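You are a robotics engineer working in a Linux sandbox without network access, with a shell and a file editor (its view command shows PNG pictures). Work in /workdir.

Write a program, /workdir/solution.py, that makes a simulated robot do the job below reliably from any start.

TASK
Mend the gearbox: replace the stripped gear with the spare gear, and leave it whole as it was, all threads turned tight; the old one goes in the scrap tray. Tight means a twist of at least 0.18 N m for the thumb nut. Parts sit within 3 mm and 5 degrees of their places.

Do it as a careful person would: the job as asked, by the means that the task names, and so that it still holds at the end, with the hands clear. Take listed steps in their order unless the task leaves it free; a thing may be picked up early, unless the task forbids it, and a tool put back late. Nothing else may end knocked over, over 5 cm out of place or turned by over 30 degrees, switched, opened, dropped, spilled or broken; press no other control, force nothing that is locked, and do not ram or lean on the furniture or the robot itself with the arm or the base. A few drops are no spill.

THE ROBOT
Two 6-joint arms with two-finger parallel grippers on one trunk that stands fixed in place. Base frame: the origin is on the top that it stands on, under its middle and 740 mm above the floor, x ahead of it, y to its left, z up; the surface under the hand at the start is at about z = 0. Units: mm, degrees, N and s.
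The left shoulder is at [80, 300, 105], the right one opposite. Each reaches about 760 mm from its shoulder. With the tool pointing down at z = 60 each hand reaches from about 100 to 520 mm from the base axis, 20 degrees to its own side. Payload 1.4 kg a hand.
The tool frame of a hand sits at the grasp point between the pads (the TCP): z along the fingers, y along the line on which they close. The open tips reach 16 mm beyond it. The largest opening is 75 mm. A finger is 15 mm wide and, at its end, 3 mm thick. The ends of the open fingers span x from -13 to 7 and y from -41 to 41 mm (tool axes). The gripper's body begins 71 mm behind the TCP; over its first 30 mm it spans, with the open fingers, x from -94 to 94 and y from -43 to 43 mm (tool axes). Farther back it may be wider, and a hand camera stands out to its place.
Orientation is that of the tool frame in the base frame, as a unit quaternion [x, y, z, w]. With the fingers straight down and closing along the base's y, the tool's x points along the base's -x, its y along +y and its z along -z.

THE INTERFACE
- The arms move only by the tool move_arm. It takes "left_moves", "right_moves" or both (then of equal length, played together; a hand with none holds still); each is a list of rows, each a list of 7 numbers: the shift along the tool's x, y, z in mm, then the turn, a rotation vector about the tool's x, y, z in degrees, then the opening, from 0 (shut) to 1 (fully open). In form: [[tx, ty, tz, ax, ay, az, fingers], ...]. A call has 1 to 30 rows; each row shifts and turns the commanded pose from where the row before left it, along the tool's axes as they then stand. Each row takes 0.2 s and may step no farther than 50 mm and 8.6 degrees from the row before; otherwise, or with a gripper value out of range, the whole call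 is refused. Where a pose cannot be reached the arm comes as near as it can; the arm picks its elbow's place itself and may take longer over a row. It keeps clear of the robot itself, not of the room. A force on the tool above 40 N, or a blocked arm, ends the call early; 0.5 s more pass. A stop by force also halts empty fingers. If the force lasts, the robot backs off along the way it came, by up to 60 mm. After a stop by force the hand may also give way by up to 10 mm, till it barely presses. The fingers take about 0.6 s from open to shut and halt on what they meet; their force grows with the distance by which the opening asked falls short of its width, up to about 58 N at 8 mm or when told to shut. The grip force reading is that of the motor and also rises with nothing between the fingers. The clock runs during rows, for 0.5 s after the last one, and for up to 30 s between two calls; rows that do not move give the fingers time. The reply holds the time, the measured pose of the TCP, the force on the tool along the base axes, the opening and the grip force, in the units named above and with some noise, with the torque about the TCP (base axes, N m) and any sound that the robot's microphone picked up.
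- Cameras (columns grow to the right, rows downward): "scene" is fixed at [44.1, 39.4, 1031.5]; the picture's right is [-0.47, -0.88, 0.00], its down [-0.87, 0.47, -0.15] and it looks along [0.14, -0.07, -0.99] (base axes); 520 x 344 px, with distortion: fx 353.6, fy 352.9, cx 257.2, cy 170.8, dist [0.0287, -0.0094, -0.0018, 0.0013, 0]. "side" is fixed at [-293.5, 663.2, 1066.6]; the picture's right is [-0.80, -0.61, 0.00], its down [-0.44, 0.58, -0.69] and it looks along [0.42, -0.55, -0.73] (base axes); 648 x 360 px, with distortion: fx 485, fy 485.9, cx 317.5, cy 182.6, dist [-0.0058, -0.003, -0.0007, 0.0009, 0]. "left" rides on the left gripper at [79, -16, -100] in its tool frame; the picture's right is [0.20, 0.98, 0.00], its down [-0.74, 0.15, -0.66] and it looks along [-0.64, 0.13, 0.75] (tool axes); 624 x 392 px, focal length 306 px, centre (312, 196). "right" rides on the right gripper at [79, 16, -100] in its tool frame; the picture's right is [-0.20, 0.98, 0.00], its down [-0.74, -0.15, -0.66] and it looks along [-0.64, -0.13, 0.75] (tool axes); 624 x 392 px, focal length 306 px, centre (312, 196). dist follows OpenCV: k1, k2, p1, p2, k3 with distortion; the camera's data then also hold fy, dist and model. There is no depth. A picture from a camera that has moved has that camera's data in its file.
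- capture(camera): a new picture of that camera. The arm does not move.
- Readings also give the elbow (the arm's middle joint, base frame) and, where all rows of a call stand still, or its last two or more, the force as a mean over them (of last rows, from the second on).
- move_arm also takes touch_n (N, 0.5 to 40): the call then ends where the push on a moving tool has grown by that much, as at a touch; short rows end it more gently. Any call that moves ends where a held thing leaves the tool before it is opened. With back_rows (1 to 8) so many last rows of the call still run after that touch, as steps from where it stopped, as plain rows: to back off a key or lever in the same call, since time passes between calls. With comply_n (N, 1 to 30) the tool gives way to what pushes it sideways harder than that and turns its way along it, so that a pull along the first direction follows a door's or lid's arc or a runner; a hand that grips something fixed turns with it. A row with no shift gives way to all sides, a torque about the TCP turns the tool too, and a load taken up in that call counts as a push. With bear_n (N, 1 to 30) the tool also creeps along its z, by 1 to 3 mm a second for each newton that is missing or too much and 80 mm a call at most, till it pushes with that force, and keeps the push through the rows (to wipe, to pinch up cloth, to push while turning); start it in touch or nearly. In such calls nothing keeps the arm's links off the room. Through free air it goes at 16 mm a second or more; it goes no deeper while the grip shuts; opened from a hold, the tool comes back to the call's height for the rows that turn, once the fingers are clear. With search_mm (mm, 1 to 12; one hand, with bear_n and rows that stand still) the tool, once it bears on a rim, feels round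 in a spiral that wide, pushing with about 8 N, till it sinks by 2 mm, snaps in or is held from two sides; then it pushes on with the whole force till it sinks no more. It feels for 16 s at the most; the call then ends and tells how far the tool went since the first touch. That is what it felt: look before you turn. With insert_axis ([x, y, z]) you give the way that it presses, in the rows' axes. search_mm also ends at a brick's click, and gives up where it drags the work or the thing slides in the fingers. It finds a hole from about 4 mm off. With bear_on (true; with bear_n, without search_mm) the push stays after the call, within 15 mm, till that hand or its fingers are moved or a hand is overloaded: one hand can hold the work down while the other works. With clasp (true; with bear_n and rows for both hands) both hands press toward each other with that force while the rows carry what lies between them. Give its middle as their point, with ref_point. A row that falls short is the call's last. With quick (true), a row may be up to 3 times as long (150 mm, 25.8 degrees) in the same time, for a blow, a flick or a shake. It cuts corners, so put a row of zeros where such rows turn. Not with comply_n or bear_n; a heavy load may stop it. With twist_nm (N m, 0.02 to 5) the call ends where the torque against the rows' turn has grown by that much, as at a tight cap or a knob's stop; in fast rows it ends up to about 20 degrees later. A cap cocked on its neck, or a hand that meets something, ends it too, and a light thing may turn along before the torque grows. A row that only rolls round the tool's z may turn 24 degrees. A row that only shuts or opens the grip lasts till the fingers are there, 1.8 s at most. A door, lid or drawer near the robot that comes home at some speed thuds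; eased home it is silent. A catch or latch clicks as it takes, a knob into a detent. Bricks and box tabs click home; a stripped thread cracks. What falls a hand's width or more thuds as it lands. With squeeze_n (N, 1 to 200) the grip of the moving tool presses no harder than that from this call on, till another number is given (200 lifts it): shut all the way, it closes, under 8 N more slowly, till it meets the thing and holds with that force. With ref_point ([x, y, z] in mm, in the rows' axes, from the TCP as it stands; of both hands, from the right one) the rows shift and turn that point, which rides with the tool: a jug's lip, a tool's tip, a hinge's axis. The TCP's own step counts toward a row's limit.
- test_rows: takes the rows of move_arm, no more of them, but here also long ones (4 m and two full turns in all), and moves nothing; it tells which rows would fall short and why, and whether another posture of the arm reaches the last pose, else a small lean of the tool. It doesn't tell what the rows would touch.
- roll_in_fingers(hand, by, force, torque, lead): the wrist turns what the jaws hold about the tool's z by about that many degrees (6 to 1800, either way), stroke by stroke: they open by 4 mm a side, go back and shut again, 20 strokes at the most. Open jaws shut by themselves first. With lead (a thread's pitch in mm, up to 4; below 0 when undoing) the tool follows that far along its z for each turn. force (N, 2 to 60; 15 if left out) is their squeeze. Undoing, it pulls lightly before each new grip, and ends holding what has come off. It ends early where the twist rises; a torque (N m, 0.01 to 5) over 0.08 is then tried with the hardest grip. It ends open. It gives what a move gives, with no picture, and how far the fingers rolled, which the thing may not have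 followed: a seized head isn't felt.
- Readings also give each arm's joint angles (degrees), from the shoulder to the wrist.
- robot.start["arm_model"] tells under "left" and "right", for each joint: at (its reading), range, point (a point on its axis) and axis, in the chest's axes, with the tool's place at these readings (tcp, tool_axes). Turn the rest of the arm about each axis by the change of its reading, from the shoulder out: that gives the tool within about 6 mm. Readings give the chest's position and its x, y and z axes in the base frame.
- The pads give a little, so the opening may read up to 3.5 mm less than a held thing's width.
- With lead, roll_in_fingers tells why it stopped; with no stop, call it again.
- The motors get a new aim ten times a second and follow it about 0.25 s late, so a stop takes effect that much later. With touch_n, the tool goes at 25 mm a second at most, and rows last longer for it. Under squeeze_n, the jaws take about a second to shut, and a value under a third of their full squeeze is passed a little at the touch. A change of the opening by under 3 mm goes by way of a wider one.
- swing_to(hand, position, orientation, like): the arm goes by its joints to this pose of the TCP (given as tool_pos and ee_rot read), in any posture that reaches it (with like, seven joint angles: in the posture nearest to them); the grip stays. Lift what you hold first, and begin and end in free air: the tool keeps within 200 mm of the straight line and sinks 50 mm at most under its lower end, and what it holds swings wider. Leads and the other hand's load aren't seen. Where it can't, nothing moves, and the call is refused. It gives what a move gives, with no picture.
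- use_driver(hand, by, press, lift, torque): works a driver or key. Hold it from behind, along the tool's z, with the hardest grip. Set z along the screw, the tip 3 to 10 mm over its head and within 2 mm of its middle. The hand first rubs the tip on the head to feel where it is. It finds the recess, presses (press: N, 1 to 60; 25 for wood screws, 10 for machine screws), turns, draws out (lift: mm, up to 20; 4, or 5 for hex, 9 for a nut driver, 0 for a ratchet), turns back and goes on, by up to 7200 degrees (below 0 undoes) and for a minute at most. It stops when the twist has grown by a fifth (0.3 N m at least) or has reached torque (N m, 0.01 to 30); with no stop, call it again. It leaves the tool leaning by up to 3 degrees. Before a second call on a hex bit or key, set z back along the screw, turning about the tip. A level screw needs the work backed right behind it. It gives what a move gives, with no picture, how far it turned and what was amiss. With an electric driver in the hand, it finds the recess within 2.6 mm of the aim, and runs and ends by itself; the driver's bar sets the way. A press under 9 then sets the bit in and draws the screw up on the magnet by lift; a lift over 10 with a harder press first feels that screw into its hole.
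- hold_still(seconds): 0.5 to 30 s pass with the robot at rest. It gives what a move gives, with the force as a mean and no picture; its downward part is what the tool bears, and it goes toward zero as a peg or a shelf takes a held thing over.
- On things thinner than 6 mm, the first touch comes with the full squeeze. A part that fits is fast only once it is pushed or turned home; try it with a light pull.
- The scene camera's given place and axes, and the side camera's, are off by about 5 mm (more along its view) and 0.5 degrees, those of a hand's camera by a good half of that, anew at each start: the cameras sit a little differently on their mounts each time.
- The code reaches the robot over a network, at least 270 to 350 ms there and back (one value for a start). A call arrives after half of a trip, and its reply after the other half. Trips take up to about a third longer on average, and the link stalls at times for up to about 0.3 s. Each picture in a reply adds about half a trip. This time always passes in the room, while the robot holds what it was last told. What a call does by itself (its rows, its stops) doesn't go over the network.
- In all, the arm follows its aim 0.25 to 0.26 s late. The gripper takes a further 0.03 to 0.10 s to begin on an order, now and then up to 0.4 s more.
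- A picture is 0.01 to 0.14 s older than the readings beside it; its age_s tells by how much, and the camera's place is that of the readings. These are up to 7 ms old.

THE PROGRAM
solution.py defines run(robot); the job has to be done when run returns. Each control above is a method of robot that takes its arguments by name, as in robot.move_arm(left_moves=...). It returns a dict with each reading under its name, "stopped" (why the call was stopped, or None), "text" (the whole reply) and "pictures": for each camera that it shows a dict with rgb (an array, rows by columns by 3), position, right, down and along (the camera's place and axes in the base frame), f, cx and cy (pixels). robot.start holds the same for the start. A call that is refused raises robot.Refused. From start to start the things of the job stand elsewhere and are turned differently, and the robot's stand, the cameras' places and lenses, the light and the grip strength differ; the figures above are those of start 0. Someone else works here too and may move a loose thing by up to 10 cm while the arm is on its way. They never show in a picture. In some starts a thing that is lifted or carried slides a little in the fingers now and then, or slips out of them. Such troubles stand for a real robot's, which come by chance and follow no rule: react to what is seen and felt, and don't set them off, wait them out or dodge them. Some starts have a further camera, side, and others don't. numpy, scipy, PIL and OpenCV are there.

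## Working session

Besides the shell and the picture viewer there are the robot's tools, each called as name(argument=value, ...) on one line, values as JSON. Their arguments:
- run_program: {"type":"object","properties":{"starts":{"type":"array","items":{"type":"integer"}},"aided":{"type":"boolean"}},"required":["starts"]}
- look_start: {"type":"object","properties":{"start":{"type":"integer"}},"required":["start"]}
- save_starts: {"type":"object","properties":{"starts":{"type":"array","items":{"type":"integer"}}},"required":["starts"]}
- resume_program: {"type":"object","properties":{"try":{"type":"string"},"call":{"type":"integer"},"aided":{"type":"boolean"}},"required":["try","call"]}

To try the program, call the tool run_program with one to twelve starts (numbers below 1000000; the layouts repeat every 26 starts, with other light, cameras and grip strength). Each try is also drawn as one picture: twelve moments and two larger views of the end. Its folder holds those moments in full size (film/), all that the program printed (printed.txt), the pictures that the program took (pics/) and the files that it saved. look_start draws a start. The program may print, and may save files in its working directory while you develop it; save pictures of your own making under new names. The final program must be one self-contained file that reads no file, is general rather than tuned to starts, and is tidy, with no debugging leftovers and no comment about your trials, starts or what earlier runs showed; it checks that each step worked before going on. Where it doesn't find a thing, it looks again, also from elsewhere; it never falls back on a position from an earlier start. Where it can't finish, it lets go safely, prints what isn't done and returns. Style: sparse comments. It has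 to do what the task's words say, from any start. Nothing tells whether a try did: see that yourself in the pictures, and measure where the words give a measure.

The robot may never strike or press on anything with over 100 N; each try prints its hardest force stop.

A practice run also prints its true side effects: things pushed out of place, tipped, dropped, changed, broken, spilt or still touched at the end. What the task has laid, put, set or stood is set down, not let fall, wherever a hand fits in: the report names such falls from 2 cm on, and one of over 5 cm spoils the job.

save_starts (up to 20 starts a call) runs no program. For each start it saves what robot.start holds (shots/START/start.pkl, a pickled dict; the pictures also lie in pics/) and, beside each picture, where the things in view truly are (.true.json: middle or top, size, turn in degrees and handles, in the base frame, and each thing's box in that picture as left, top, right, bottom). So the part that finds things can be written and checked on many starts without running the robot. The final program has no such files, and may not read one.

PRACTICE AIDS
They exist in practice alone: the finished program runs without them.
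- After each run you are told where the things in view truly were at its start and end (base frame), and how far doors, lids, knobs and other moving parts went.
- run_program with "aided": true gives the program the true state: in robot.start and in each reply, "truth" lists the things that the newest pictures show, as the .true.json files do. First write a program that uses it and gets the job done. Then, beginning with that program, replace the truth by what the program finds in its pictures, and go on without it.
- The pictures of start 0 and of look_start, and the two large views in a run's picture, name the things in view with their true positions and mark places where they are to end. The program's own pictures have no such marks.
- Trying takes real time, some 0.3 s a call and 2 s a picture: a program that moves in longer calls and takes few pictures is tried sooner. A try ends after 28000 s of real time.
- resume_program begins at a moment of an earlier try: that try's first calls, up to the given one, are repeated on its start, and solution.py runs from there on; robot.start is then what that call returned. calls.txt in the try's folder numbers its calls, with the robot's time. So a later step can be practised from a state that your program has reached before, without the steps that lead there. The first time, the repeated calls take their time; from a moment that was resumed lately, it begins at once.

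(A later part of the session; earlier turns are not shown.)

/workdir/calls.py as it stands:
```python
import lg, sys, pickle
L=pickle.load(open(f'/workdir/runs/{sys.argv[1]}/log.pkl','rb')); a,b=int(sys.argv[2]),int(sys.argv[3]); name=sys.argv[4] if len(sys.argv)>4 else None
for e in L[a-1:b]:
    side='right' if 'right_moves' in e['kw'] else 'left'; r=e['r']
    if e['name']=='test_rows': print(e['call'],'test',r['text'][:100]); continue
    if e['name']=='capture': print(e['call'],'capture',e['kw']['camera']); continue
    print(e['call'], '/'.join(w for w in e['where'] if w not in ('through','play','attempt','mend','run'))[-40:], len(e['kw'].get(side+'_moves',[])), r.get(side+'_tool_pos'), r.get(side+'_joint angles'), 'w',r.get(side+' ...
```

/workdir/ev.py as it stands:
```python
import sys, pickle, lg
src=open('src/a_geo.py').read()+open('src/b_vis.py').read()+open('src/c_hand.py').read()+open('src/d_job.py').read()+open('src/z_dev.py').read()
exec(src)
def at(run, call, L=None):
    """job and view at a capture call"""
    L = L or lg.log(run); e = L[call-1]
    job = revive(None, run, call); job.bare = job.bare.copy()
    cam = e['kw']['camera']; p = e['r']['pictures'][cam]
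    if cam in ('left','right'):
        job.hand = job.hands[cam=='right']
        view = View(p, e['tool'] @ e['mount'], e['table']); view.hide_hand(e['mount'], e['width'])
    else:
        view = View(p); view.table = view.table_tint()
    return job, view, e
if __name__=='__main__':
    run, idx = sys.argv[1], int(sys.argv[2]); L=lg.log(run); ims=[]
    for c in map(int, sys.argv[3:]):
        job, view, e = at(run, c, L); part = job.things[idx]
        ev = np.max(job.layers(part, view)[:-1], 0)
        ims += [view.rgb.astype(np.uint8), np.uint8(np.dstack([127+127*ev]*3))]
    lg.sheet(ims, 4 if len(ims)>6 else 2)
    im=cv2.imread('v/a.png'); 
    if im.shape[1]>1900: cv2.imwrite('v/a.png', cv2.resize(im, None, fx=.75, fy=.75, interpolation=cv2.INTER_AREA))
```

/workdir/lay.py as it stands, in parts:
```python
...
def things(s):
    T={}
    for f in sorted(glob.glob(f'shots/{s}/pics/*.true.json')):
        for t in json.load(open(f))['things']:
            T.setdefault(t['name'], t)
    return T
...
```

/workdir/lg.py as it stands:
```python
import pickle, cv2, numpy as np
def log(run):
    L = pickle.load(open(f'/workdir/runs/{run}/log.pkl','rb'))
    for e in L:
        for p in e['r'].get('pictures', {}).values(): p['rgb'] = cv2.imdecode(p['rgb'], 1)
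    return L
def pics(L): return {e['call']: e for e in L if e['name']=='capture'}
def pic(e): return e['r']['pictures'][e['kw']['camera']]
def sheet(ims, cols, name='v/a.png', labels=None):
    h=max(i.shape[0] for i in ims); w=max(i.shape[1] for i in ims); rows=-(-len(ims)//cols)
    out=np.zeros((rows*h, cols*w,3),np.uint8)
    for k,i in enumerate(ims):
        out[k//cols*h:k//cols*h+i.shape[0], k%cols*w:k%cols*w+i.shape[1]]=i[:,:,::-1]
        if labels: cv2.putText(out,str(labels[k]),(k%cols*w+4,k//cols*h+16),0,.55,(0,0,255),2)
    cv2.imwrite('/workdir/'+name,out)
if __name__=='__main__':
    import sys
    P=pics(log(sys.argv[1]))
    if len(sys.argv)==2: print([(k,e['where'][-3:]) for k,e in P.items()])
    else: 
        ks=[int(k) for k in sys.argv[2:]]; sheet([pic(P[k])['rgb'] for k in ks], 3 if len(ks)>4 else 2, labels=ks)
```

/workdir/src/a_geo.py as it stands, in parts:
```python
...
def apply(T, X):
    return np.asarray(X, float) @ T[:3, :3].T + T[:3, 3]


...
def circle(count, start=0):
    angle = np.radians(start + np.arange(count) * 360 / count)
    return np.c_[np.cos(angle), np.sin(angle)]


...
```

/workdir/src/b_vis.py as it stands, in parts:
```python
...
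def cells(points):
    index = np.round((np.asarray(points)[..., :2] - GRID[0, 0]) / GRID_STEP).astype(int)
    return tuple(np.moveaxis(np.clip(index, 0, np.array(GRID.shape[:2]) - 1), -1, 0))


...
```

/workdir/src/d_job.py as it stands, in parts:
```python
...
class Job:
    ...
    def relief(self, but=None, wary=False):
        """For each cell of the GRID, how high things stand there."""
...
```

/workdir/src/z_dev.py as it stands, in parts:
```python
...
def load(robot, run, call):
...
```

run_program(starts=[22,27,17,23,24,25,8,11,12,16], aided=true)

```text
start 22: the program ran to its end; ended at 1386 s after 786 calls; force stops 0; side effects: none; picture: runs/036_start22/film.png
truly, at the start (base frame, mm): motor pinion middle [380.0, 196.0, 61.0], turned -135.0 degrees; output gear middle [329.0, 146.0, 66.0], turned -135.0 degrees; spare gear middle [40.0, 118.0, 14.0], turned -109.0 degrees; bearing plate middle [349.0, 165.0, 87.0], turned -135.0 degrees; thumb nut middle [400.0, 216.0, 92.0], turned -135.0 degrees; thumb nut middle [298.0, 114.0, 92.0], turned -135.0 degrees; stripped gear middle [356.0, 172.0, 66.0], turned -135.0 degrees; scrap top [484.0, 282.0, 4.0], turned -36.0 degrees; scrap tray middle [484.0, 282.0, 14.0], turned -36.0 degrees; box of circlips middle [362.0, -345.0, 37.0], turned -137.0 degrees; box of motor brushes middle [273.0, -446.0, 37.0], turned -132.0 degrees; gearbox leaflet middle [596.0, 31.0, 133.0], turned -138.0 degrees
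truly, at the end (base frame, mm): motor pinion middle [380.0, 196.0, 61.0], turned -150.0 degrees; output gear middle [329.0, 146.0, 66.0], turned -138.0 degrees; spare gear middle [356.0, 172.0, 66.0], turned 76.0 degrees; bearing plate middle [349.0, 165.0, 87.0], turned -135.0 degrees; thumb nut middle [400.0, 216.0, 91.0], turned 110.0 degrees; thumb nut middle [298.0, 114.0, 91.0], turned -21.0 degrees; stripped gear middle [486.0, 285.0, 18.0], turned 104.0 degrees; scrap top [486.0, 284.0, 4.0], turned -38.0 degrees; box of motor brushes middle [273.0, -446.0, 37.0], turned -132.0 degrees; box of circlips middle [362.0, -345.0, 37.0], turned -137.0 degrees; scrap tray middle [486.0, 284.0, 14.0], turned -38.0 degrees
[80 180s] DROP thumb nut [-108  -51   57] -> [-111  -13    7] 0
[80 180s] the thumb nut slipped out of the fingers; trying again
[168 370s] DROP thumb nut [101   4 103] -> [119  15   7] 180
[168 370s] the thumb nut slipped out of the fingers; trying again
[259 514s] DROP stripped gear [-56 -43  90] -> [ -99 -191   17] 140
[259 514s] the stripped gear slipped out of the fingers; trying again
[350 667s] DROP spare gear [-10   0  95] -> [-13   0  95] 32
[350 667s] the spare gear slipped out of the fingers; trying again
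[418 784s] DROP spare gear [-11  -1  96] -> [-248 -142   17] 140
[418 784s] the spare gear slipped out of the fingers; trying again
[559 992s] DROP thumb nut [146  11  57] -> [163  29   7] 0
[559 992s] the thumb nut slipped out of the fingers; trying again
[580 1026s] DROP thumb nut [127  19  90] -> [140  41   7] 0
[580 1026s] the thumb nut slipped out of the fingers; trying again
[786 1386s] end

start 27: the program ran to its end; ended at 1329 s after 597 calls; force stops 0; side effects: sd old was dropped, not set down; picture: runs/036_start27/film.png
truly, at the start (base frame, mm): motor pinion middle [299.0, -115.0, 61.0], turned -45.0 degrees; output gear middle [349.0, -166.0, 66.0], turned -45.0 degrees; spare gear middle [352.0, -379.0, 14.0], turned -124.0 degrees; bearing plate middle [330.0, -146.0, 87.0], turned -45.0 degrees; thumb nut middle [279.0, -95.0, 92.0], turned -45.0 degrees; thumb nut middle [381.0, -197.0, 92.0], turned -45.0 degrees; stripped gear middle [323.0, -139.0, 66.0], turned -45.0 degrees; scrap top [161.0, -19.0, 4.0], turned -104.0 degrees; gearbox leaflet middle [485.0, 14.0, 133.0], turned -48.0 degrees; scrap tray middle [161.0, -19.0, 14.0], turned -104.0 degrees
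truly, at the end (base frame, mm): motor pinion middle [299.0, -115.0, 61.0], turned -45.0 degrees; output gear middle [349.0, -166.0, 66.0], turned -45.0 degrees; spare gear middle [352.0, -379.0, 14.0], turned -124.0 degrees; bearing plate middle [261.0, -285.0, 7.0], turned -46.0 degrees; thumb nut middle [203.0, -152.0, 7.0], turned -44.0 degrees; thumb nut middle [333.0, -1.0, 7.0], turned 89.0 degrees; stripped gear middle [112.0, -287.0, 17.0], turned -115.0 degrees; scrap top [161.0, -19.0, 4.0], turned -104.0 degrees; cross screwdriver middle [-183.0, 522.0, 101.0], turned -45.0 degrees; tool block middle [-212.0, 552.0, 35.0], turned -45.0 degrees; scrap tray middle [161.0, -19.0, 14.0], turned -104.0 degrees
[157 332s] DROP thumb nut [ 81  -5 105] -> [-37 108   7] 0
[157 332s] the thumb nut slipped out of the fingers; trying again
[243 535s] the thumb nut could not be set upright; trying again
[344 738s] DROP stripped gear [-65 -57  67] -> [ -45 -259   17] 140
[344 738s] the stripped gear slipped out of the fingers; trying again
[361 773s] the stripped gear lies where the fingers do not get at it; trying again
[388 827s] the stripped gear lies where the fingers do not get at it; trying again
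[410 882s] the stripped gear lies where the fingers do not get at it; trying again
[432 936s] the stripped gear lies where the fingers do not get at it; trying again
[457 989s] the stripped gear lies where the fingers do not get at it; trying again
[479 1044s] the stripped gear lies where the fingers do not get at it; trying again
[502 1097s] the stripped gear lies where the fingers do not get at it; trying again
[526 1150s] the stripped gear lies where the fingers do not get at it; trying again
[550 1205s] the stripped gear lies where the fingers do not get at it; trying again
[573 1260s] the stripped gear lies where the fingers do not get at it; trying again
[595 1314s] the stripped gear lies where the fingers do not get at it; giving up
[595 1314s] Stopped: the stripped gear could not be handled. Not done: scrap the stripped gear, fit the spare gear, put the bearing plate back, tighte
[597 1329s] end

start 17: the program ran to its end; ended at 1332 s after 638 calls; force stops 0; side effects: none; picture: runs/036_start17/film.png
truly, at the start (base frame, mm): motor pinion middle [299.0, -186.0, 61.0], turned -45.0 degrees; output gear middle [349.0, -236.0, 66.0], turned -45.0 degrees; spare gear middle [252.0, -463.0, 14.0], turned 101.0 degrees; bearing plate middle [330.0, -217.0, 87.0], turned -45.0 degrees; thumb nut middle [279.0, -166.0, 92.0], turned -45.0 degrees; thumb nut middle [381.0, -268.0, 92.0], turned -45.0 degrees; stripped gear middle [323.0, -210.0, 66.0], turned -45.0 degrees; scrap top [165.0, -100.0, 4.0], turned -128.0 degrees; gearbox leaflet middle [437.0, 28.0, 133.0], turned -54.0 degrees; scrap tray middle [165.0, -100.0, 14.0], turned -128.0 degrees
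truly, at the end (base frame, mm): motor pinion middle [299.0, -186.0, 61.0], turned -45.0 degrees; output gear middle [349.0, -236.0, 66.0], turned -45.0 degrees; spare gear middle [252.0, -463.0, 14.0], turned 101.0 degrees; bearing plate middle [283.0, -264.0, 7.0], turned -49.0 degrees; thumb nut middle [230.0, -247.0, 7.0], turned 154.0 degrees; thumb nut middle [377.0, -312.0, 8.0], turned -94.0 degrees; stripped gear middle [162.0, -100.0, 18.0], turned -31.0 degrees; scrap top [165.0, -100.0, 4.0], turned -128.0 degrees; scrap tray middle [165.0, -100.0, 14.0], turned -128.0 degrees
truly, parts that move: electric cross screwdriver shaft turns from 0 (shut) to 360 (open) degrees: -0 at the start, -0 to -0 on the way, -0 at the end
[171 355s] DROP thumb nut [ 84  -5 105] -> [66  1 98] 0
[171 355s] the thumb nut slipped out of the fingers; trying again
[201 401s] DROP thumb nut [ 71  -1 104] -> [66  1 98] 0
[201 401s] the thumb nut slipped out of the fingers; trying again
[223 439s]   !! ['heard: thud']
[225 442s] DROP thumb nut [111 -14  99] -> [98 -9  8] 5
[225 442s] the thumb nut slipped out of the fingers; trying again
[238 462s] the thumb nut is no longer where it was seen; trying again
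[258 503s] the thumb nut is no longer where it was seen; trying again
[280 547s] the thumb nut is no longer where it was seen; trying again
[317 617s]   !! ['heard: thud']
[319 620s] DROP bearing plate [-11 -69  71] -> [ -6 -66   7] 0
[319 620s] the bearing plate slipped out of the fingers; trying again
[376 710s] the spare gear lies where the fingers do not get at it; trying again
[403 767s] the spare gear lies where the fingers do not get at it; trying again
[430 822s] the spare gear lies where the fingers do not get at it; trying again
[451 879s] the spare gear lies where the fingers do not get at it; trying again
[473 933s] the spare gear lies where the fingers do not get at it; trying again
[496 987s] the spare gear lies where the fingers do not get at it; trying again
[524 1041s] the spare gear lies where the fingers do not get at it; trying again
[549 1097s] the spare gear lies where the fingers do not get at it; trying again
[570 1150s] the spare gear lies where the fingers do not get at it; trying again
[591 1204s] the spare gear lies where the fingers do not get at it; trying again
[614 1258s] the spare gear lies where the fingers do not get at it; trying again
[635 1313s] the spare gear lies where the fingers do not get at it; giving up
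[635 1313s] Stopped: the spare gear could not be handled. Not done: fit the spare gear, put the bearing plate back, tighten a thumb nut, tighten a thu
[638 1332s] end

start 23: the program ran to its end; ended at 1267 s after 728 calls; force stops 0; side effects: none; picture: runs/036_start23/film.png
truly, at the start (base frame, mm): output gear middle [280.0, -114.0, 66.0], turned -90.0 degrees; spare gear middle [229.0, -389.0, 14.0], turned -134.0 degrees; bearing plate middle [280.0, -87.0, 87.0], turned -90.0 degrees; thumb nut middle [280.0, -15.0, 92.0], turned -90.0 degrees; thumb nut middle [280.0, -159.0, 92.0], turned -90.0 degrees; stripped gear middle [280.0, -76.0, 66.0], turned -90.0 degrees; scrap top [293.0, 200.0, 4.0], turned -104.0 degrees; scrap tray middle [293.0, 200.0, 14.0], turned -104.0 degrees; box of circlips middle [650.0, -438.0, 37.0], turned -92.0 degrees; gearbox leaflet middle [559.0, 13.0, 133.0], turned -102.0 degrees; box of motor brushes middle [658.0, -573.0, 37.0], turned -87.0 degrees
truly, at the end (base frame, mm): output gear middle [280.0, -114.0, 66.0], turned -85.0 degrees; spare gear middle [280.0, -76.0, 66.0], turned 2.0 degrees; bearing plate middle [280.0, -87.0, 87.0], turned -90.0 degrees; thumb nut middle [280.0, -15.0, 91.0], turned 24.0 degrees; thumb nut middle [280.0, -159.0, 91.0], turned -37.0 degrees; stripped gear middle [299.0, 210.0, 18.0], turned -26.0 degrees; scrap top [293.0, 201.0, 4.0], turned -104.0 degrees; scrap tray middle [293.0, 201.0, 14.0], turned -104.0 degrees; cross screwdriver middle [390.0, 749.0, 101.0], turned -90.0 degrees; track roller middle [210.0, 830.0, 12.0], turned -90.0 degrees
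[161 350s] DROP thumb nut [ 80   0 104] -> [69  1 97] 0
[161 350s] the thumb nut slipped out of the fingers; trying again
[280 549s] DROP spare gear [15 17 80] -> [ 59 133  18] 27
[280 549s] the spare gear slipped out of the fingers; trying again
[413 744s] DROP bearing plate [-10   0 103] -> [-3  1 87] 0
[413 744s] the bearing plate slipped out of the fingers; trying again
[445 785s] DROP thumb nut [74  0 99] -> [69  1 98] 0
[589 1015s]   !! ['heard: thud']
[591 1017s] DROP thumb nut [-71  -8 108] -> [-118    1   12] 87
[591 1017s] the thumb nut slipped out of the fingers; trying again
[728 1267s] end

start 24: the program ran to its end; ended at 984 s after 557 calls; force stops 0; side effects: none; picture: runs/036_start24/film.png
truly, at the start (base frame, mm): output gear middle [280.0, -114.0, 66.0], turned -90.0 degrees; spare gear middle [273.0, -277.0, 14.0], turned 140.0 degrees; bearing plate middle [280.0, -87.0, 87.0], turned -90.0 degrees; thumb nut middle [280.0, -15.0, 92.0], turned -90.0 degrees; thumb nut middle [280.0, -159.0, 92.0], turned -90.0 degrees; stripped gear middle [280.0, -76.0, 66.0], turned -90.0 degrees; scrap top [375.0, 194.0, 4.0], turned -67.0 degrees; scrap tray middle [375.0, 194.0, 14.0], turned -67.0 degrees; gearbox leaflet middle [618.0, -113.0, 133.0], turned -90.0 degrees; box of circlips middle [650.0, -438.0, 37.0], turned -92.0 degrees; box of motor brushes middle [658.0, -573.0, 37.0], turned -87.0 degrees
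truly, at the end (base frame, mm): output gear middle [280.0, -114.0, 66.0], turned -90.0 degrees; spare gear middle [280.0, -76.0, 66.0], turned 137.0 degrees; bearing plate middle [280.0, -87.0, 87.0], turned -90.0 degrees; thumb nut middle [280.0, -15.0, 91.0], turned -11.0 degrees; thumb nut middle [280.0, -159.0, 91.0], turned -172.0 degrees; stripped gear middle [380.0, 198.0, 18.0], turned -33.0 degrees; scrap top [377.0, 197.0, 4.0], turned -67.0 degrees; scrap tray middle [377.0, 197.0, 14.0], turned -67.0 degrees
[154 327s] DROP thumb nut [ 88   7 104] -> [25 89  7] 0
[154 327s] the thumb nut slipped out of the fingers; trying again
[176 362s] DROP bearing plate [-10 -41 103] -> [-3 -3 87] 0
[176 362s] the bearing plate slipped out of the fingers; trying again
[342 598s] DROP thumb nut [ 71   0 103] -> [69 -2 98] 0
[342 598s] the thumb nut slipped out of the fingers; trying again
[438 770s] DROP thumb nut [-113  -42   58] -> [-96 -76   7] 0
[438 770s] the thumb nut slipped out of the fingers; trying again
[557 984s] end

start 25: the program ran to its end; ended at 1235 s after 709 calls; force stops 0; side effects: none; picture: runs/036_start25/film.png
truly, at the start (base frame, mm): motor pinion middle [299.0, -115.0, 61.0], turned -45.0 degrees; output gear middle [349.0, -166.0, 66.0], turned -45.0 degrees; spare gear middle [195.0, -342.0, 14.0], turned -116.0 degrees; bearing plate middle [330.0, -146.0, 87.0], turned -45.0 degrees; thumb nut middle [279.0, -95.0, 92.0], turned -45.0 degrees; thumb nut middle [381.0, -197.0, 92.0], turned -45.0 degrees; stripped gear middle [323.0, -139.0, 66.0], turned -45.0 degrees; scrap top [169.0, -10.0, 4.0], turned -21.0 degrees; gearbox leaflet middle [441.0, 31.0, 133.0], turned -55.0 degrees; scrap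 tray middle [169.0, -10.0, 14.0], turned -21.0 degrees
truly, at the end (base frame, mm): motor pinion middle [299.0, -115.0, 61.0], turned -53.0 degrees; output gear middle [349.0, -166.0, 66.0], turned -44.0 degrees; spare gear middle [323.0, -139.0, 66.0], turned -102.0 degrees; bearing plate middle [330.0, -146.0, 87.0], turned -45.0 degrees; thumb nut middle [279.0, -95.0, 91.0], turned 163.0 degrees; thumb nut middle [381.0, -197.0, 91.0], turned -143.0 degrees; stripped gear middle [169.0, -5.0, 18.0], turned -20.0 degrees; scrap top [168.0, -10.0, 4.0], turned -21.0 degrees; cross screwdriver middle [-183.0, 522.0, 101.0], turned -45.0 degrees; tool block middle [-212.0, 552.0, 35.0], turned -45.0 degrees; track roller middle [-325.0, 502.0, 12.0], turned -45.0 degrees; scrap tray middle [168.0, -10.0, 14.0], turned -21.0 degrees
[275 506s] DROP bearing plate [-13 -43  85] -> [  6 -59   7] 0
[275 506s] the bearing plate slipped out of the fingers; trying again
[311 556s] DROP bearing plate [-15 -70  68] -> [  2 -90   7] 0
[311 556s] the bearing plate slipped out of the fingers; trying again
[398 683s] DROP thumb nut [ 71   0 103] -> [75  5 98] 0
[398 683s] the thumb nut slipped out of the fingers; trying again
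[498 863s] DROP thumb nut [-72 -47  97] -> [-69 -67   7] 0
[498 863s] the thumb nut slipped out of the fingers; trying again
[567 976s] DROP thumb nut [-111    2  101] -> [-130   43   12] 87
[567 976s] the thumb nut slipped out of the fingers; trying again
[709 1235s] end

start 8: the program ran to its end; ended at 1437 s after 857 calls; force stops 0; side effects: none; picture: runs/036_start8/film.png
truly, at the start (base frame, mm): motor pinion middle [330.0, -43.0, 61.0], turned -90.0 degrees; output gear middle [330.0, -114.0, 66.0], turned -90.0 degrees; spare gear middle [277.0, -395.0, 14.0], turned -88.0 degrees; bearing plate middle [330.0, -87.0, 87.0], turned -90.0 degrees; thumb nut middle [330.0, -15.0, 92.0], turned -90.0 degrees; thumb nut middle [330.0, -159.0, 92.0], turned -90.0 degrees; stripped gear middle [330.0, -76.0, 66.0], turned -90.0 degrees; scrap top [276.0, 221.0, 4.0], turned -123.0 degrees; scrap tray middle [276.0, 221.0, 14.0], turned -123.0 degrees; gearbox leaflet middle [550.0, 42.0, 133.0], turned -92.0 degrees; box of circlips middle [700.0, -438.0, 37.0], turned -92.0 degrees; box of motor brushes middle [708.0, -573.0, 37.0], turned -87.0 degrees
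truly, at the end (base frame, mm): output gear middle [330.0, -114.0, 66.0], turned -91.0 degrees; spare gear middle [330.0, -76.0, 66.0], turned -63.0 degrees; bearing plate middle [330.0, -87.0, 87.0], turned -90.0 degrees; thumb nut middle [330.0, -15.0, 91.0], turned -76.0 degrees; thumb nut middle [330.0, -159.0, 91.0], turned -128.0 degrees; stripped gear middle [281.0, 234.0, 18.0], turned -22.0 degrees; scrap top [276.0, 222.0, 4.0], turned -123.0 degrees; scrap tray middle [276.0, 222.0, 14.0], turned -123.0 degrees
[159 336s] DROP thumb nut [109   7 101] -> [104   0   8] 6
[159 336s] the thumb nut slipped out of the fingers; trying again
[214 419s] DROP bearing plate [-13 -49  90] -> [  4 -72   7] 0
[214 419s] the bearing plate slipped out of the fingers; trying again
[360 644s] DROP bearing plate [ -9 -73  72] -> [  2 -97   7] 0
[360 644s] the bearing plate slipped out of the fingers; trying again
[391 699s] no grip on the bearing plate; trying again
[416 734s] no grip on the bearing plate; trying again
[437 764s] no grip on the bearing plate; trying again
[461 801s] no grip on the bearing plate; trying again
[487 837s] no grip on the bearing plate; trying again
[593 976s] DROP thumb nut [71 -2 97] -> [-15 -66   7] 0
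[710 1172s] the thumb nut slipped out of the fingers; trying again
[857 1437s] end

start 11: the program ran to its end; ended at 1082 s after 603 calls; force stops 0; side effects: none; picture: runs/036_start11/film.png
truly, at the start (base frame, mm): motor pinion middle [330.0, -193.0, 61.0], turned -90.0 degrees; output gear middle [330.0, -264.0, 66.0], turned -90.0 degrees; spare gear middle [272.0, -370.0, 14.0], turned -169.0 degrees; bearing plate middle [330.0, -237.0, 87.0], turned -90.0 degrees; thumb nut middle [330.0, -165.0, 92.0], turned -90.0 degrees; thumb nut middle [330.0, -309.0, 92.0], turned -90.0 degrees; stripped gear middle [330.0, -226.0, 66.0], turned -90.0 degrees; scrap top [179.0, -71.0, 4.0], turned -59.0 degrees; gearbox leaflet middle [546.0, -207.0, 133.0], turned -95.0 degrees; scrap tray middle [179.0, -71.0, 14.0], turned -59.0 degrees; tool block middle [440.0, 640.0, 35.0], turned -90.0 degrees; box of circlips middle [700.0, -588.0, 37.0], turned -92.0 degrees
truly, at the end (base frame, mm): output gear middle [330.0, -264.0, 66.0], turned -90.0 degrees; spare gear middle [330.0, -226.0, 66.0], turned -91.0 degrees; bearing plate middle [330.0, -237.0, 87.0], turned -90.0 degrees; thumb nut middle [330.0, -165.0, 91.0], turned 134.0 degrees; thumb nut middle [330.0, -309.0, 91.0], turned -142.0 degrees; stripped gear middle [177.0, -70.0, 18.0], turned -27.0 degrees; scrap top [179.0, -71.0, 4.0], turned -59.0 degrees; scrap tray middle [179.0, -71.0, 14.0], turned -59.0 degrees; tool block middle [440.0, 640.0, 35.0], turned -90.0 degrees
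[181 372s] DROP bearing plate [ 261 -175   54] -> [ 220 -120    7] 0
[181 372s] the bearing plate slipped out of the fingers; trying again
[242 488s] DROP spare gear [ 52 -73  63] -> [ 67 -54  14] 0
[242 488s] the spare gear slipped out of the fingers; trying again
[284 557s] DROP spare gear [-11  -1  97] -> [-13  14  66] 0
[284 557s] the spare gear slipped out of the fingers; trying again
[339 639s] DROP thumb nut [141  -3  55] -> [172   0   7] 0
[339 639s] the thumb nut slipped out of the fingers; trying again
[365 675s]   !! ['heard: thud']
[367 678s] DROP thumb nut [109   2 103] -> [125  19   7] 0
[367 678s] the thumb nut slipped out of the fingers; trying again
[382 699s]   !! ['the right forearm leant on something, up to 4 N']
[603 1082s] end

start 12: the program ran to its end; ended at 1323 s after 766 calls; force stops 0; side effects: none; picture: runs/036_start12/film.png
truly, at the start (base frame, mm): motor pinion middle [330.0, -43.0, 61.0], turned -90.0 degrees; output gear middle [330.0, -114.0, 66.0], turned -90.0 degrees; spare gear middle [218.0, -222.0, 14.0], turned 74.0 degrees; bearing plate middle [330.0, -87.0, 87.0], turned -90.0 degrees; thumb nut middle [330.0, -15.0, 92.0], turned -90.0 degrees; thumb nut middle [330.0, -159.0, 92.0], turned -90.0 degrees; stripped gear middle [330.0, -76.0, 66.0], turned -90.0 degrees; scrap top [361.0, 195.0, 4.0], turned -75.0 degrees; scrap tray middle [361.0, 195.0, 14.0], turned -75.0 degrees; gearbox leaflet middle [533.0, -133.0, 133.0], turned -82.0 degrees; box of circlips middle [700.0, -438.0, 37.0], turned -92.0 degrees; box of motor brushes middle [708.0, -573.0, 37.0], turned -87.0 degrees
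truly, at the end (base frame, mm): motor pinion middle [330.0, -43.0, 61.0], turned -89.0 degrees; output gear middle [330.0, -114.0, 66.0], turned -92.0 degrees; spare gear middle [330.0, -76.0, 66.0], turned -29.0 degrees; bearing plate middle [330.0, -87.0, 87.0], turned -90.0 degrees; thumb nut middle [330.0, -15.0, 91.0], turned 95.0 degrees; thumb nut middle [330.0, -159.0, 91.0], turned 116.0 degrees; stripped gear middle [366.0, 204.0, 18.0], turned -31.0 degrees; scrap top [362.0, 197.0, 4.0], turned -75.0 degrees; scrap tray middle [362.0, 197.0, 14.0], turned -75.0 degrees
[228 458s] DROP spare gear [-12  -2  96] -> [ -30 -126   14] 0
[228 458s] the spare gear slipped out of the fingers; trying again
[242 483s] the spare gear lies where the fingers do not get at it; trying again
[266 548s] the spare gear is no longer where it was seen; trying again
[338 660s] DROP bearing plate [-13 -50  93] -> [ -6 -65   7] 0
[338 660s] the bearing plate slipped out of the fingers; trying again
[433 793s] DROP thumb nut [ 70  -1 103] -> [108   7   7] 0
[433 793s] the thumb nut slipped out of the fingers; trying again
[491 870s]   !! ['heard: thud']
[493 873s] DROP thumb nut [ 71   0 103] -> [104   6   7] 0
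[493 873s] the thumb nut slipped out of the fingers; trying again
[658 1130s]   !! ['heard: thud']
[660 1133s] DROP thumb nut [-73   2 101] -> [-157  -61    7] 0
[660 1133s] the thumb nut slipped out of the fingers; trying again
[766 1323s] end

start 16: the program ran to its end; ended at 1403 s after 804 calls; force stops 0; side effects: none; picture: runs/036_start16/film.png
truly, at the start (base frame, mm): motor pinion middle [309.0, 125.0, 61.0], turned -135.0 degrees; output gear middle [259.0, 75.0, 66.0], turned -135.0 degrees; spare gear middle [199.0, 149.0, 14.0], turned 127.0 degrees; bearing plate middle [278.0, 94.0, 87.0], turned -135.0 degrees; thumb nut middle [329.0, 145.0, 92.0], turned -135.0 degrees; thumb nut middle [227.0, 43.0, 92.0], turned -135.0 degrees; stripped gear middle [285.0, 102.0, 66.0], turned -135.0 degrees; scrap top [332.0, 321.0, 4.0], turned -106.0 degrees; scrap tray middle [332.0, 321.0, 14.0], turned -106.0 degrees; box of circlips middle [292.0, -415.0, 37.0], turned -137.0 degrees; box of motor brushes middle [202.0, -517.0, 37.0], turned -132.0 degrees; gearbox leaflet middle [519.0, 13.0, 133.0], turned -125.0 degrees
truly, at the end (base frame, mm): motor pinion middle [309.0, 125.0, 61.0], turned -137.0 degrees; output gear middle [259.0, 75.0, 66.0], turned -134.0 degrees; spare gear middle [285.0, 102.0, 66.0], turned -110.0 degrees; bearing plate middle [278.0, 94.0, 87.0], turned -135.0 degrees; thumb nut middle [329.0, 145.0, 91.0], turned 24.0 degrees; thumb nut middle [227.0, 43.0, 91.0], turned 92.0 degrees; stripped gear middle [334.0, 323.0, 18.0], turned -87.0 degrees; scrap top [332.0, 321.0, 4.0], turned -106.0 degrees; box of circlips middle [292.0, -415.0, 37.0], turned -137.0 degrees; box of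 motor brushes middle [202.0, -517.0, 37.0], turned -132.0 degrees; scrap tray middle [332.0, 321.0, 14.0], turned -106.0 degrees
[152 327s]   !! ['heard: thud']
[154 330s] DROP thumb nut [ 91  -3 103] -> [205 -62   7] 180
[154 330s] the thumb nut slipped out of the fingers; trying again
[255 503s] DROP spare gear [ 15 -82  61] -> [  24 -103   14] 0
[255 503s] the spare gear slipped out of the fingers; trying again
[286 557s] DROP spare gear [ 12 -66  70] -> [ 23 -85  14] 0
[286 557s] the spare gear slipped out of the fingers; trying again
[377 692s] DROP bearing plate [ -9   0 107] -> [13 64  7] 0
[377 692s] the bearing plate slipped out of the fingers; trying again
[411 751s] DROP bearing plate [ -3  49 103] -> [12 63  7] 0
[411 751s] the bearing plate slipped out of the fingers; trying again
[549 948s] DROP thumb nut [72 -1 99] -> [79 -5 98] 0
[659 1136s] DROP thumb nut [-134    1   74] -> [-130  -27   12] 87
[659 1136s] the thumb nut slipped out of the fingers; trying again
[804 1402s] end
```

```bash
cd /workdir; grep -n "survey" runs/036_start17/trace.txt | cut -c1-120; awk -F'[][ ]' '$2>=365 && $2<=378' runs/036_start17/trace.txt | cut -c1-200; cat > t39.py <<'EOF'
from ev import *
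run,call,idx=sys.argv[1],int(sys.argv[2]),int(sys.argv[3])
st=pickle.load(open(f'runs/{run}/states.pkl','rb')); job=load(None,run,max(s for s in st if s<=call)); part=job.things[idx]
r=job.relief(part); im=np.dstack([np.uint8(np.clip(r*2,0,255))]*3); c=cells(apply(part.pose,part.middle)); cv2.circle(im,(int(c[1]),int(c[0])),11,(0,255,255),1)
L=lg.log(run); e=[e for e in L[:call] if e['name']=='capture' and e['kw']['camera']=='scene'][-1]; e2=[e for e in L[:call] if e['name']=='capture'][-1]
lg.sheet([im[::-1,::-1,::-1].copy(),lg.pic(e)['rgb'],lg.pic(e2)['rgb']],3)
EOF
python t39.py 036_start17 376 4
```

```text
8:[26 61s] survey [ 334.39 -221.66] -45.3 [  72.25 -226.75] [ 172. -105.] [-0.03 -0.65 -0.31 -1.63 -0.44 -1.04 -3.78 -4.
[369 710s] make_out spare gear True [  62.76 -233.92] [  66.42 -227.19   25.91] 24 ([252.0, -463.0, 14.0], 101.0, 0)
[370 710s] measure spare gear False 0.00 0 None [  61.58 -225.19   14.01] tilt 23.8 ([252.0, -463.0, 14.0], 101.0, 0)
[370 710s] == rescue spare gear
[376 710s] the spare gear lies where the fingers do not get at it; trying again
[376 710s] == recover spare gear
```

View /workdir/v/a.png

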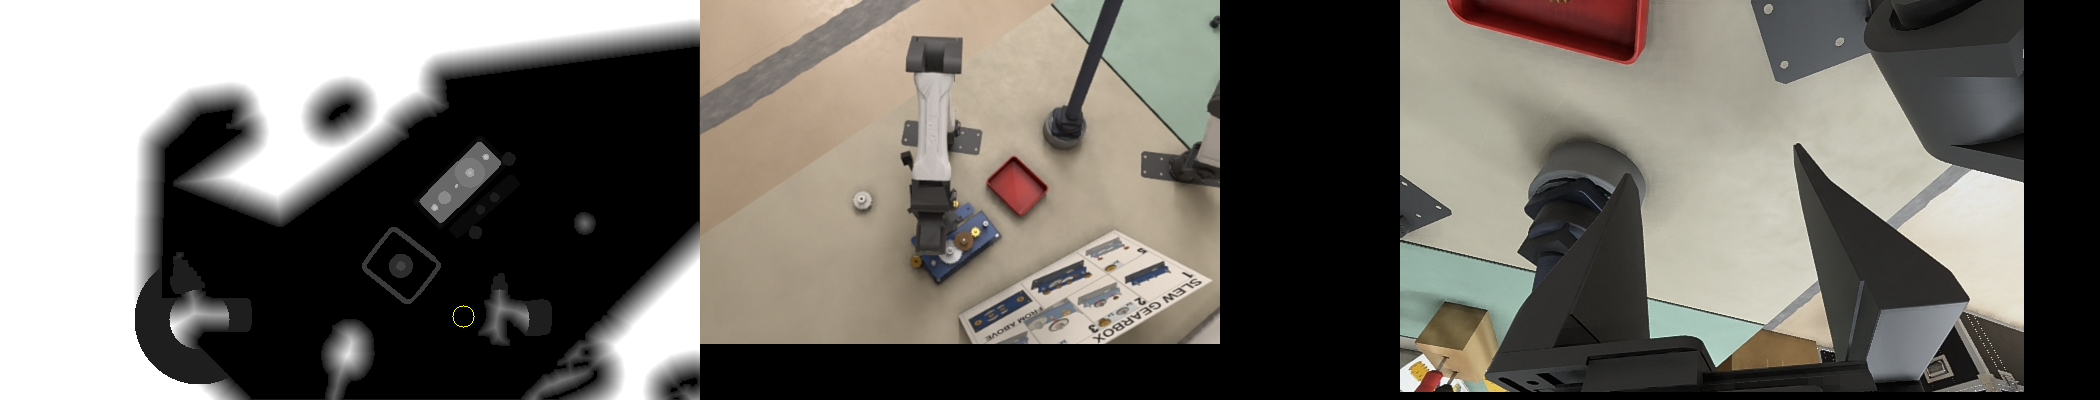

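```bash
cd /workdir && awk -F'[][ ]' '$2>=360 && $2<=420' runs/036_start8/trace.txt | grep -E "make_out|any_|track|lower|close_on|inverted|approach|again|settle|measure bearing plate True" | cut -c1-210; echo; awk -F'[][ ]' '$2>=157 && $2<=300' runs/036_start27/trace.txt | grep -E "make_out|any_|lower|close_on|inverted|approach|again" | cut -c1-170; echo;  awk -F'[][ ]' '$2>=160 && $2<=215' runs/036_start11/trace.txt | grep -E "free_spot|DROP|approach|lower" | cut -c1-170; awk -F'[][ ]' '$2>=367 && $2<=390' runs/036_start11/trace.txt | cut -c1-150
```

```text
[360 644s] the bearing plate slipped out of the fingers; trying again
[374 672s] measure bearing plate True 0.89 208 [-0.15 -0.24  0.71  0.21 -0.38 -0.2 ] [241.8  -69.49   2.29] tilt 0.4 ([237.0, -85.0, 7.0], -94.0, 0)
[374 672s] measure bearing plate True 0.90 155 [ 0.76 -0.2   0.56 -0.09 -0.08  0.08] [241.55 -70.24   2.85] tilt 0.3 ([237.0, -85.0, 7.0], -94.0, 0)
[374 672s] measure bearing plate True 0.85 153 [-0.5   0.35  0.14 -0.83  0.3  -0.04] [241.94 -69.76   2.99] tilt 0.8 ([237.0, -85.0, 7.0], -94.0, 0)
[374 672s] make_out bearing plate True [254.   -44.02] [241.26 -80.51   4.8 ] 1 ([237.0, -85.0, 7.0], -94.0, 0)
[375 672s] measure bearing plate True 0.85 154 [ 0.15  0.37  0.84 -0.02  0.02  0.09] [242.32 -69.96   3.74] tilt 0.0 ([237.0, -85.0, 7.0], -94.0, 0)
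[376 672s] approach [242.32 -69.96] (np.float64(-55.902488565759825), 0)
[378 683s] measure bearing plate True 0.94 208 [-0.34  0.11 -1.61  0.03  0.07 -0.53] [242.45 -69.62   2.13] tilt 0.1 ([237.0, -85.0, 7.0], -94.0, 0)
[379 685s] settle 0.92 [-0.08  0.5  -0.07  0.07  0.   -0.09]
[380 685s] measure bearing plate True 0.93 200 [-0.46 -0.69 -0.02  0.02  0.02  0.2 ] [241.8  -69.1    2.11] tilt 0.1 ([237.0, -85.0, 7.0], -94.0, 0)
[384 691s] settle 7.44 [-0.08  0.5  -0.07  0.07  0.   -0.09]
[385 691s] measure bearing plate True 0.93 205 [ 0.43  0.66  0.05  0.01  0.02 -0.13] [242.42 -69.58   2.16] tilt 0.1 ([237.0, -85.0, 7.0], -94.0, 0)
[389 696s] settle 7.88 [-0.08  0.5  -0.07  0.07  0.   -0.09]
[391 699s] no grip on the bearing plate; trying again
[399 712s] measure bearing plate True 0.89 203 [ 0.9  -0.82  1.27  0.02 -0.04  0.31] [241.53 -70.41   3.41] tilt 0.0 ([237.0, -85.0, 7.0], -94.0, 0)
[400 712s] approach [241.53 -70.41] (np.float64(-56.12214385488147), 0)
[402 717s] measure bearing plate True 0.94 217 [-1.42  0.37 -1.36  0.02  0.06 -0.27] [242.01 -69.03   2.05] tilt 0.0 ([237.0, -85.0, 7.0], -94.0, 0)
[404 720s] settle 0.27 [ 0.03  0.43  0.06 -0.07  0.04  0.13]
[405 720s] measure bearing plate True 0.94 206 [-0.87 -0.91  0.27  0.01  0.04  0.21] [241.17 -68.08   2.32] tilt 0.1 ([237.0, -85.0, 7.0], -94.0, 0)
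[409 726s] settle 6.93 [ 0.03  0.43  0.06 -0.07  0.04  0.13]
[410 726s] measure bearing plate True 0.95 209 [ 0.84  0.83  0.11 -0.01 -0.06 -0.29] [241.94 -68.99   2.43] tilt 0.0 ([237.0, -85.0, 7.0], -94.0, 0)
[414 731s] settle 6.88 [ 0.03  0.43  0.06 -0.07  0.04  0.13]
[416 734s] no grip on the bearing plate; trying again

[157 332s] the thumb nut slipped out of the fingers; trying again
[172 366s] approach [380.14 -26.45] None
[174 366s] any_shove [-18.2  109.26  20.16] [-95.47  88.56  20.16] 20 [ 27.97  23.83 102.78  35.72  83.4   60.11]
[183 392s] approach [367.63 -10.64] None
[185 392s] any_shove [-38.24 111.36  20.16] [-115.52   90.66   20.16] 20 [ 30.37  21.19 105.68  33.04  82.58  63.58]
[193 417s] approach [358.89   0.45] None
[195 417s] any_shove [-105.82  114.15   20.16] [-28.55  93.45  20.16] 20 [ 47.02  23.5   99.63  42.97 102.67  76.96]
[203 441s] approach [378.65 -24.92] None
[205 441s] any_shove [-20.33 109.27  20.16] [-97.6   88.56  20.16] 20 [ 28.21  22.   104.56  34.17  82.67  60.63]
[213 465s] approach [373.15 -14.76] None
[215 465s] any_shove [-34.83 113.84  20.16] [-112.1    93.13   20.16] 20 [ 37.1   23.2  100.14  40.01 100.2   67.02]
[224 491s] approach [359.78   1.54] None
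[226 491s] any_shove [-105.98  115.55   23.16] [-28.71  94.84  23.16] 20 [ 48.24  23.32  99.38  43.27 103.84  77.28]
[235 516s] approach [364.68  -6.22] None
[237 516s] any_shove [-46.85 113.75  20.16] [-124.13   93.05   20.16] 20 [ 38.84  22.63 100.67  39.92 100.66  68.8 ]
[243 535s] the thumb nut could not be set upright; trying again
[251 551s] approach [353.56   9.67] None
[253 551s] any_shove [-116.15  116.78   20.16] [-38.87  96.08  20.16] 20 [ 49.12  24.89  97.93  44.19 103.82  78.74]
[262 577s] approach [383.54 -29.96] None
[264 577s] any_shove [-13.31 109.24  20.16] [-90.58  88.53  20.16] 20 [ 27.35  22.91 103.39  34.84  82.65  59.77]
[272 600s] approach [384.7  -20.23] None
[274 600s] any_shove [-20.44 110.33  20.16] [-100.44  110.33   20.16] 20 [ 27.86  20.68 107.44  32.55  82.63  75.42]
[282 625s] approach [335.43  30.71] None
[284 625s] any_shove [-140.47  117.13   20.16] [-63.2   96.43  20.16] 20 [ 46.83  20.82 106.53  33.13  89.34  78.17]
[292 649s] approach [372.24 -31.28] None
[294 649s] any_shove [-25.29 108.44  20.16] [-102.56   87.74   20.16] 20 [ 35.45  23.46 100.25  40.37 100.22  65.18]

[163 342s] lower 2.0 [0.7, -0.1, 1.2] [ 302.22 -428.55   23.13] 1
[178 361s] free_spot [ 140. -476.    0.] 0
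[181 372s] DROP bearing plate [ 261 -175   54] -> [ 220 -120    7] 0
[198 406s] approach [ 180.59 -451.05] (np.float64(54.35800087821795), 0)
[367 678s] DROP thumb nut [109   2 103] -> [125  19   7] 0
[367 678s] the thumb nut slipped out of the fingers; trying again
[367 678s] == recover thumb nut
[371 683s] sight 0.95 219 [-0.27  0.18 -0.23 -0.06  0.03 -0.1 ]
[371 683s] measure thumb nut False 0.00 0 [-0.   -0.   -0.06  0.   -0.   -0.  ] [ 316.17 -311.31   85.5 ] tilt 0.0 ([335.0, -364.0, 7.0], -91.0, 0)
[373 686s] sight 0.90 311 [ 0.22  0.47  0.23  0.03  0.02 -0.02]
[373 686s] measure thumb nut False 0.01 1 [-0.02 -0.05 -0.96  0.05 -0.02  0.  ] [ 316.17 -311.31   85.5 ] tilt 0.0 ([335.0, -364.0, 7.0], -91.0, 0)
[373 686s] == fasten thumb nut
[373 686s] == find thumb nut
[375 690s] measure thumb nut True 0.96 72 [ 0.19 -0.76 -0.56  0.    0.    0.  ] [ 320.81 -368.24   -0.56] tilt 0.0 ([335.0, -364.0, 7.0], -91.0, 0)
[376 690s] approach [ 320.81 -368.24] (0, 15)
[378 693s] measure thumb nut True 0.94 64 [ 1.82 -1.45  1.77  0.01  0.01 -0.  ] [ 318.98 -366.79    1.2 ] tilt 0.0 ([335.0, -364.0, 7.0], -91.0, 0)
[379 696s] settle 0.76 [-0.12  0.42  0.02 -0.13 -0.17 -0.19]
[380 696s] measure thumb nut True 0.97 66 [-0.4  -0.75 -0.46  0.01 -0.    0.  ] [ 319.39 -366.04    0.75] tilt 0.0 ([335.0, -364.0, 7.0], -91.0, 0)
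[382 699s]   !! ['the right forearm leant on something, up to 4 N']
[382 699s] settle 0.71 [-0.09  0.62  0.05 -0.2  -0.24 -0.24]
[383 699s] measure thumb nut True 0.88 60 [ 0.45 -0.28  0.65  0.01  0.   -0.  ] [ 318.94 -365.76    1.39] tilt 0.0 ([335.0, -364.0, 7.0], -91.0, 0)
[385 702s] settle 0.45 [-0.03  0.73  0.12 -0.24 -0.24 -0.23]
[386 703s] close_on thumb nut 23.6 40.1 [-1.29 -0.22 18.44]
[388 705s] measure thumb nut True 0.77 30 [ 0.13  0.25  0.19 -0.03 -0.09  0.  ] [ 317.73 -366.4    22.01] tilt 0.7 ([334.0, -365.0, 27.0], -90.0, 1)
[388 705s] == park
[389 705s] free_spot [ 268. -396.    0.] 0
```

```bash
cd /workdir && python - <<'EOF'
import lg
a=lg.pics(lg.log('036_start8')); b=lg.pics(lg.log('036_start27')); c=lg.pics(lg.log('036_start11'))
f=lambda P,ks:[lg.pic(P[min(P,key=lambda c:abs(c-k))])['rgb'] for k in ks]
lg.sheet(f(a,[378,380,385])+f(b,[171,176,182])+f(c,[378,380,383]),3)
EOF
python calls.py 036_start8 379 390 | cut -c1-230
```

```text
379 l/pick/fetch/take_up/settle/correct/move 4 [242.9, -82.7, 43.2] [43.1, 14.0, 0.0, 108.2, 60.4, 89.3, 46.0] w 32.7 0.0 [0.0, -0.5, 2.3] 0.01
380 capture right
381 l/pick/fetch/take_up/settle/correct/move 3 [243.7, -83.3, 33.4] [43.4, 14.8, 0.0, 109.4, 58.4, 90.2, 46.7] w 32.7 0.0 [-1.1, 0.6, 10.5] -0.07
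382 l/pick/fetch/take_up/settle/correct/move 1 [244.3, -82.9, 32.1] [43.6, 14.3, 0.0, 110.2, 57.4, 90.6, 46.7] w 32.7 0.7 [-0.7, 0.6, 12.6] -0.23
383 l/pick/fetch/take_up/settle/correct/move 1 [244.3, -83.0, 32.0] [43.6, 14.4, 0.0, 110.2, 57.4, 90.5, 46.6] w 32.8 0.6 [-6.8, -1.2, 16.6] -0.36
384 pick/fetch/take_up/settle/go_toward/move 3 [244.3, -86.1, 32.7] [43.3, 14.2, 0.0, 110.2, 57.9, 90.8, 46.1] w 32.6 0.1 [-2.3, 0.6, 0.3] 0.05
385 capture right
386 l/pick/fetch/take_up/settle/correct/move 2 [243.6, -85.1, 32.9] [43.4, 14.5, 0.0, 109.9, 58.2, 90.6, 46.2] w 32.8 0.9 [-4.6, -2.2, 8.0] -0.14
387 l/pick/fetch/take_up/settle/correct/move 1 [243.5, -84.3, 32.6] [43.5, 14.5, 0.0, 109.9, 58.1, 90.5, 46.5] w 32.8 1.0 [-4.7, -2.5, 11.5] -0.09
388 l/pick/fetch/take_up/settle/correct/move 1 [243.8, -84.1, 32.4] [43.4, 14.5, 0.0, 109.9, 57.9, 90.5, 46.7] w 33.1 1.1 [-2.8, 2.2, 17.5] -0.15
389 pick/fetch/take_up/settle/go_toward/move 3 [244.6, -86.4, 34.6] [43.1, 14.1, 0.0, 109.8, 58.4, 90.8, 46.1] w 32.6 0.0 [-1.1, -1.7, 0.1] -0.09
390 ll/pick/fetch/take_up/close_on/grip/move 1 [244.5, -85.3, 34.7] [43.2, 14.2, 0.0, 109.8, 58.2, 90.5, 46.1] w 0.1 41.9 [-1.2, -2.0, 0.8] 0.02
```

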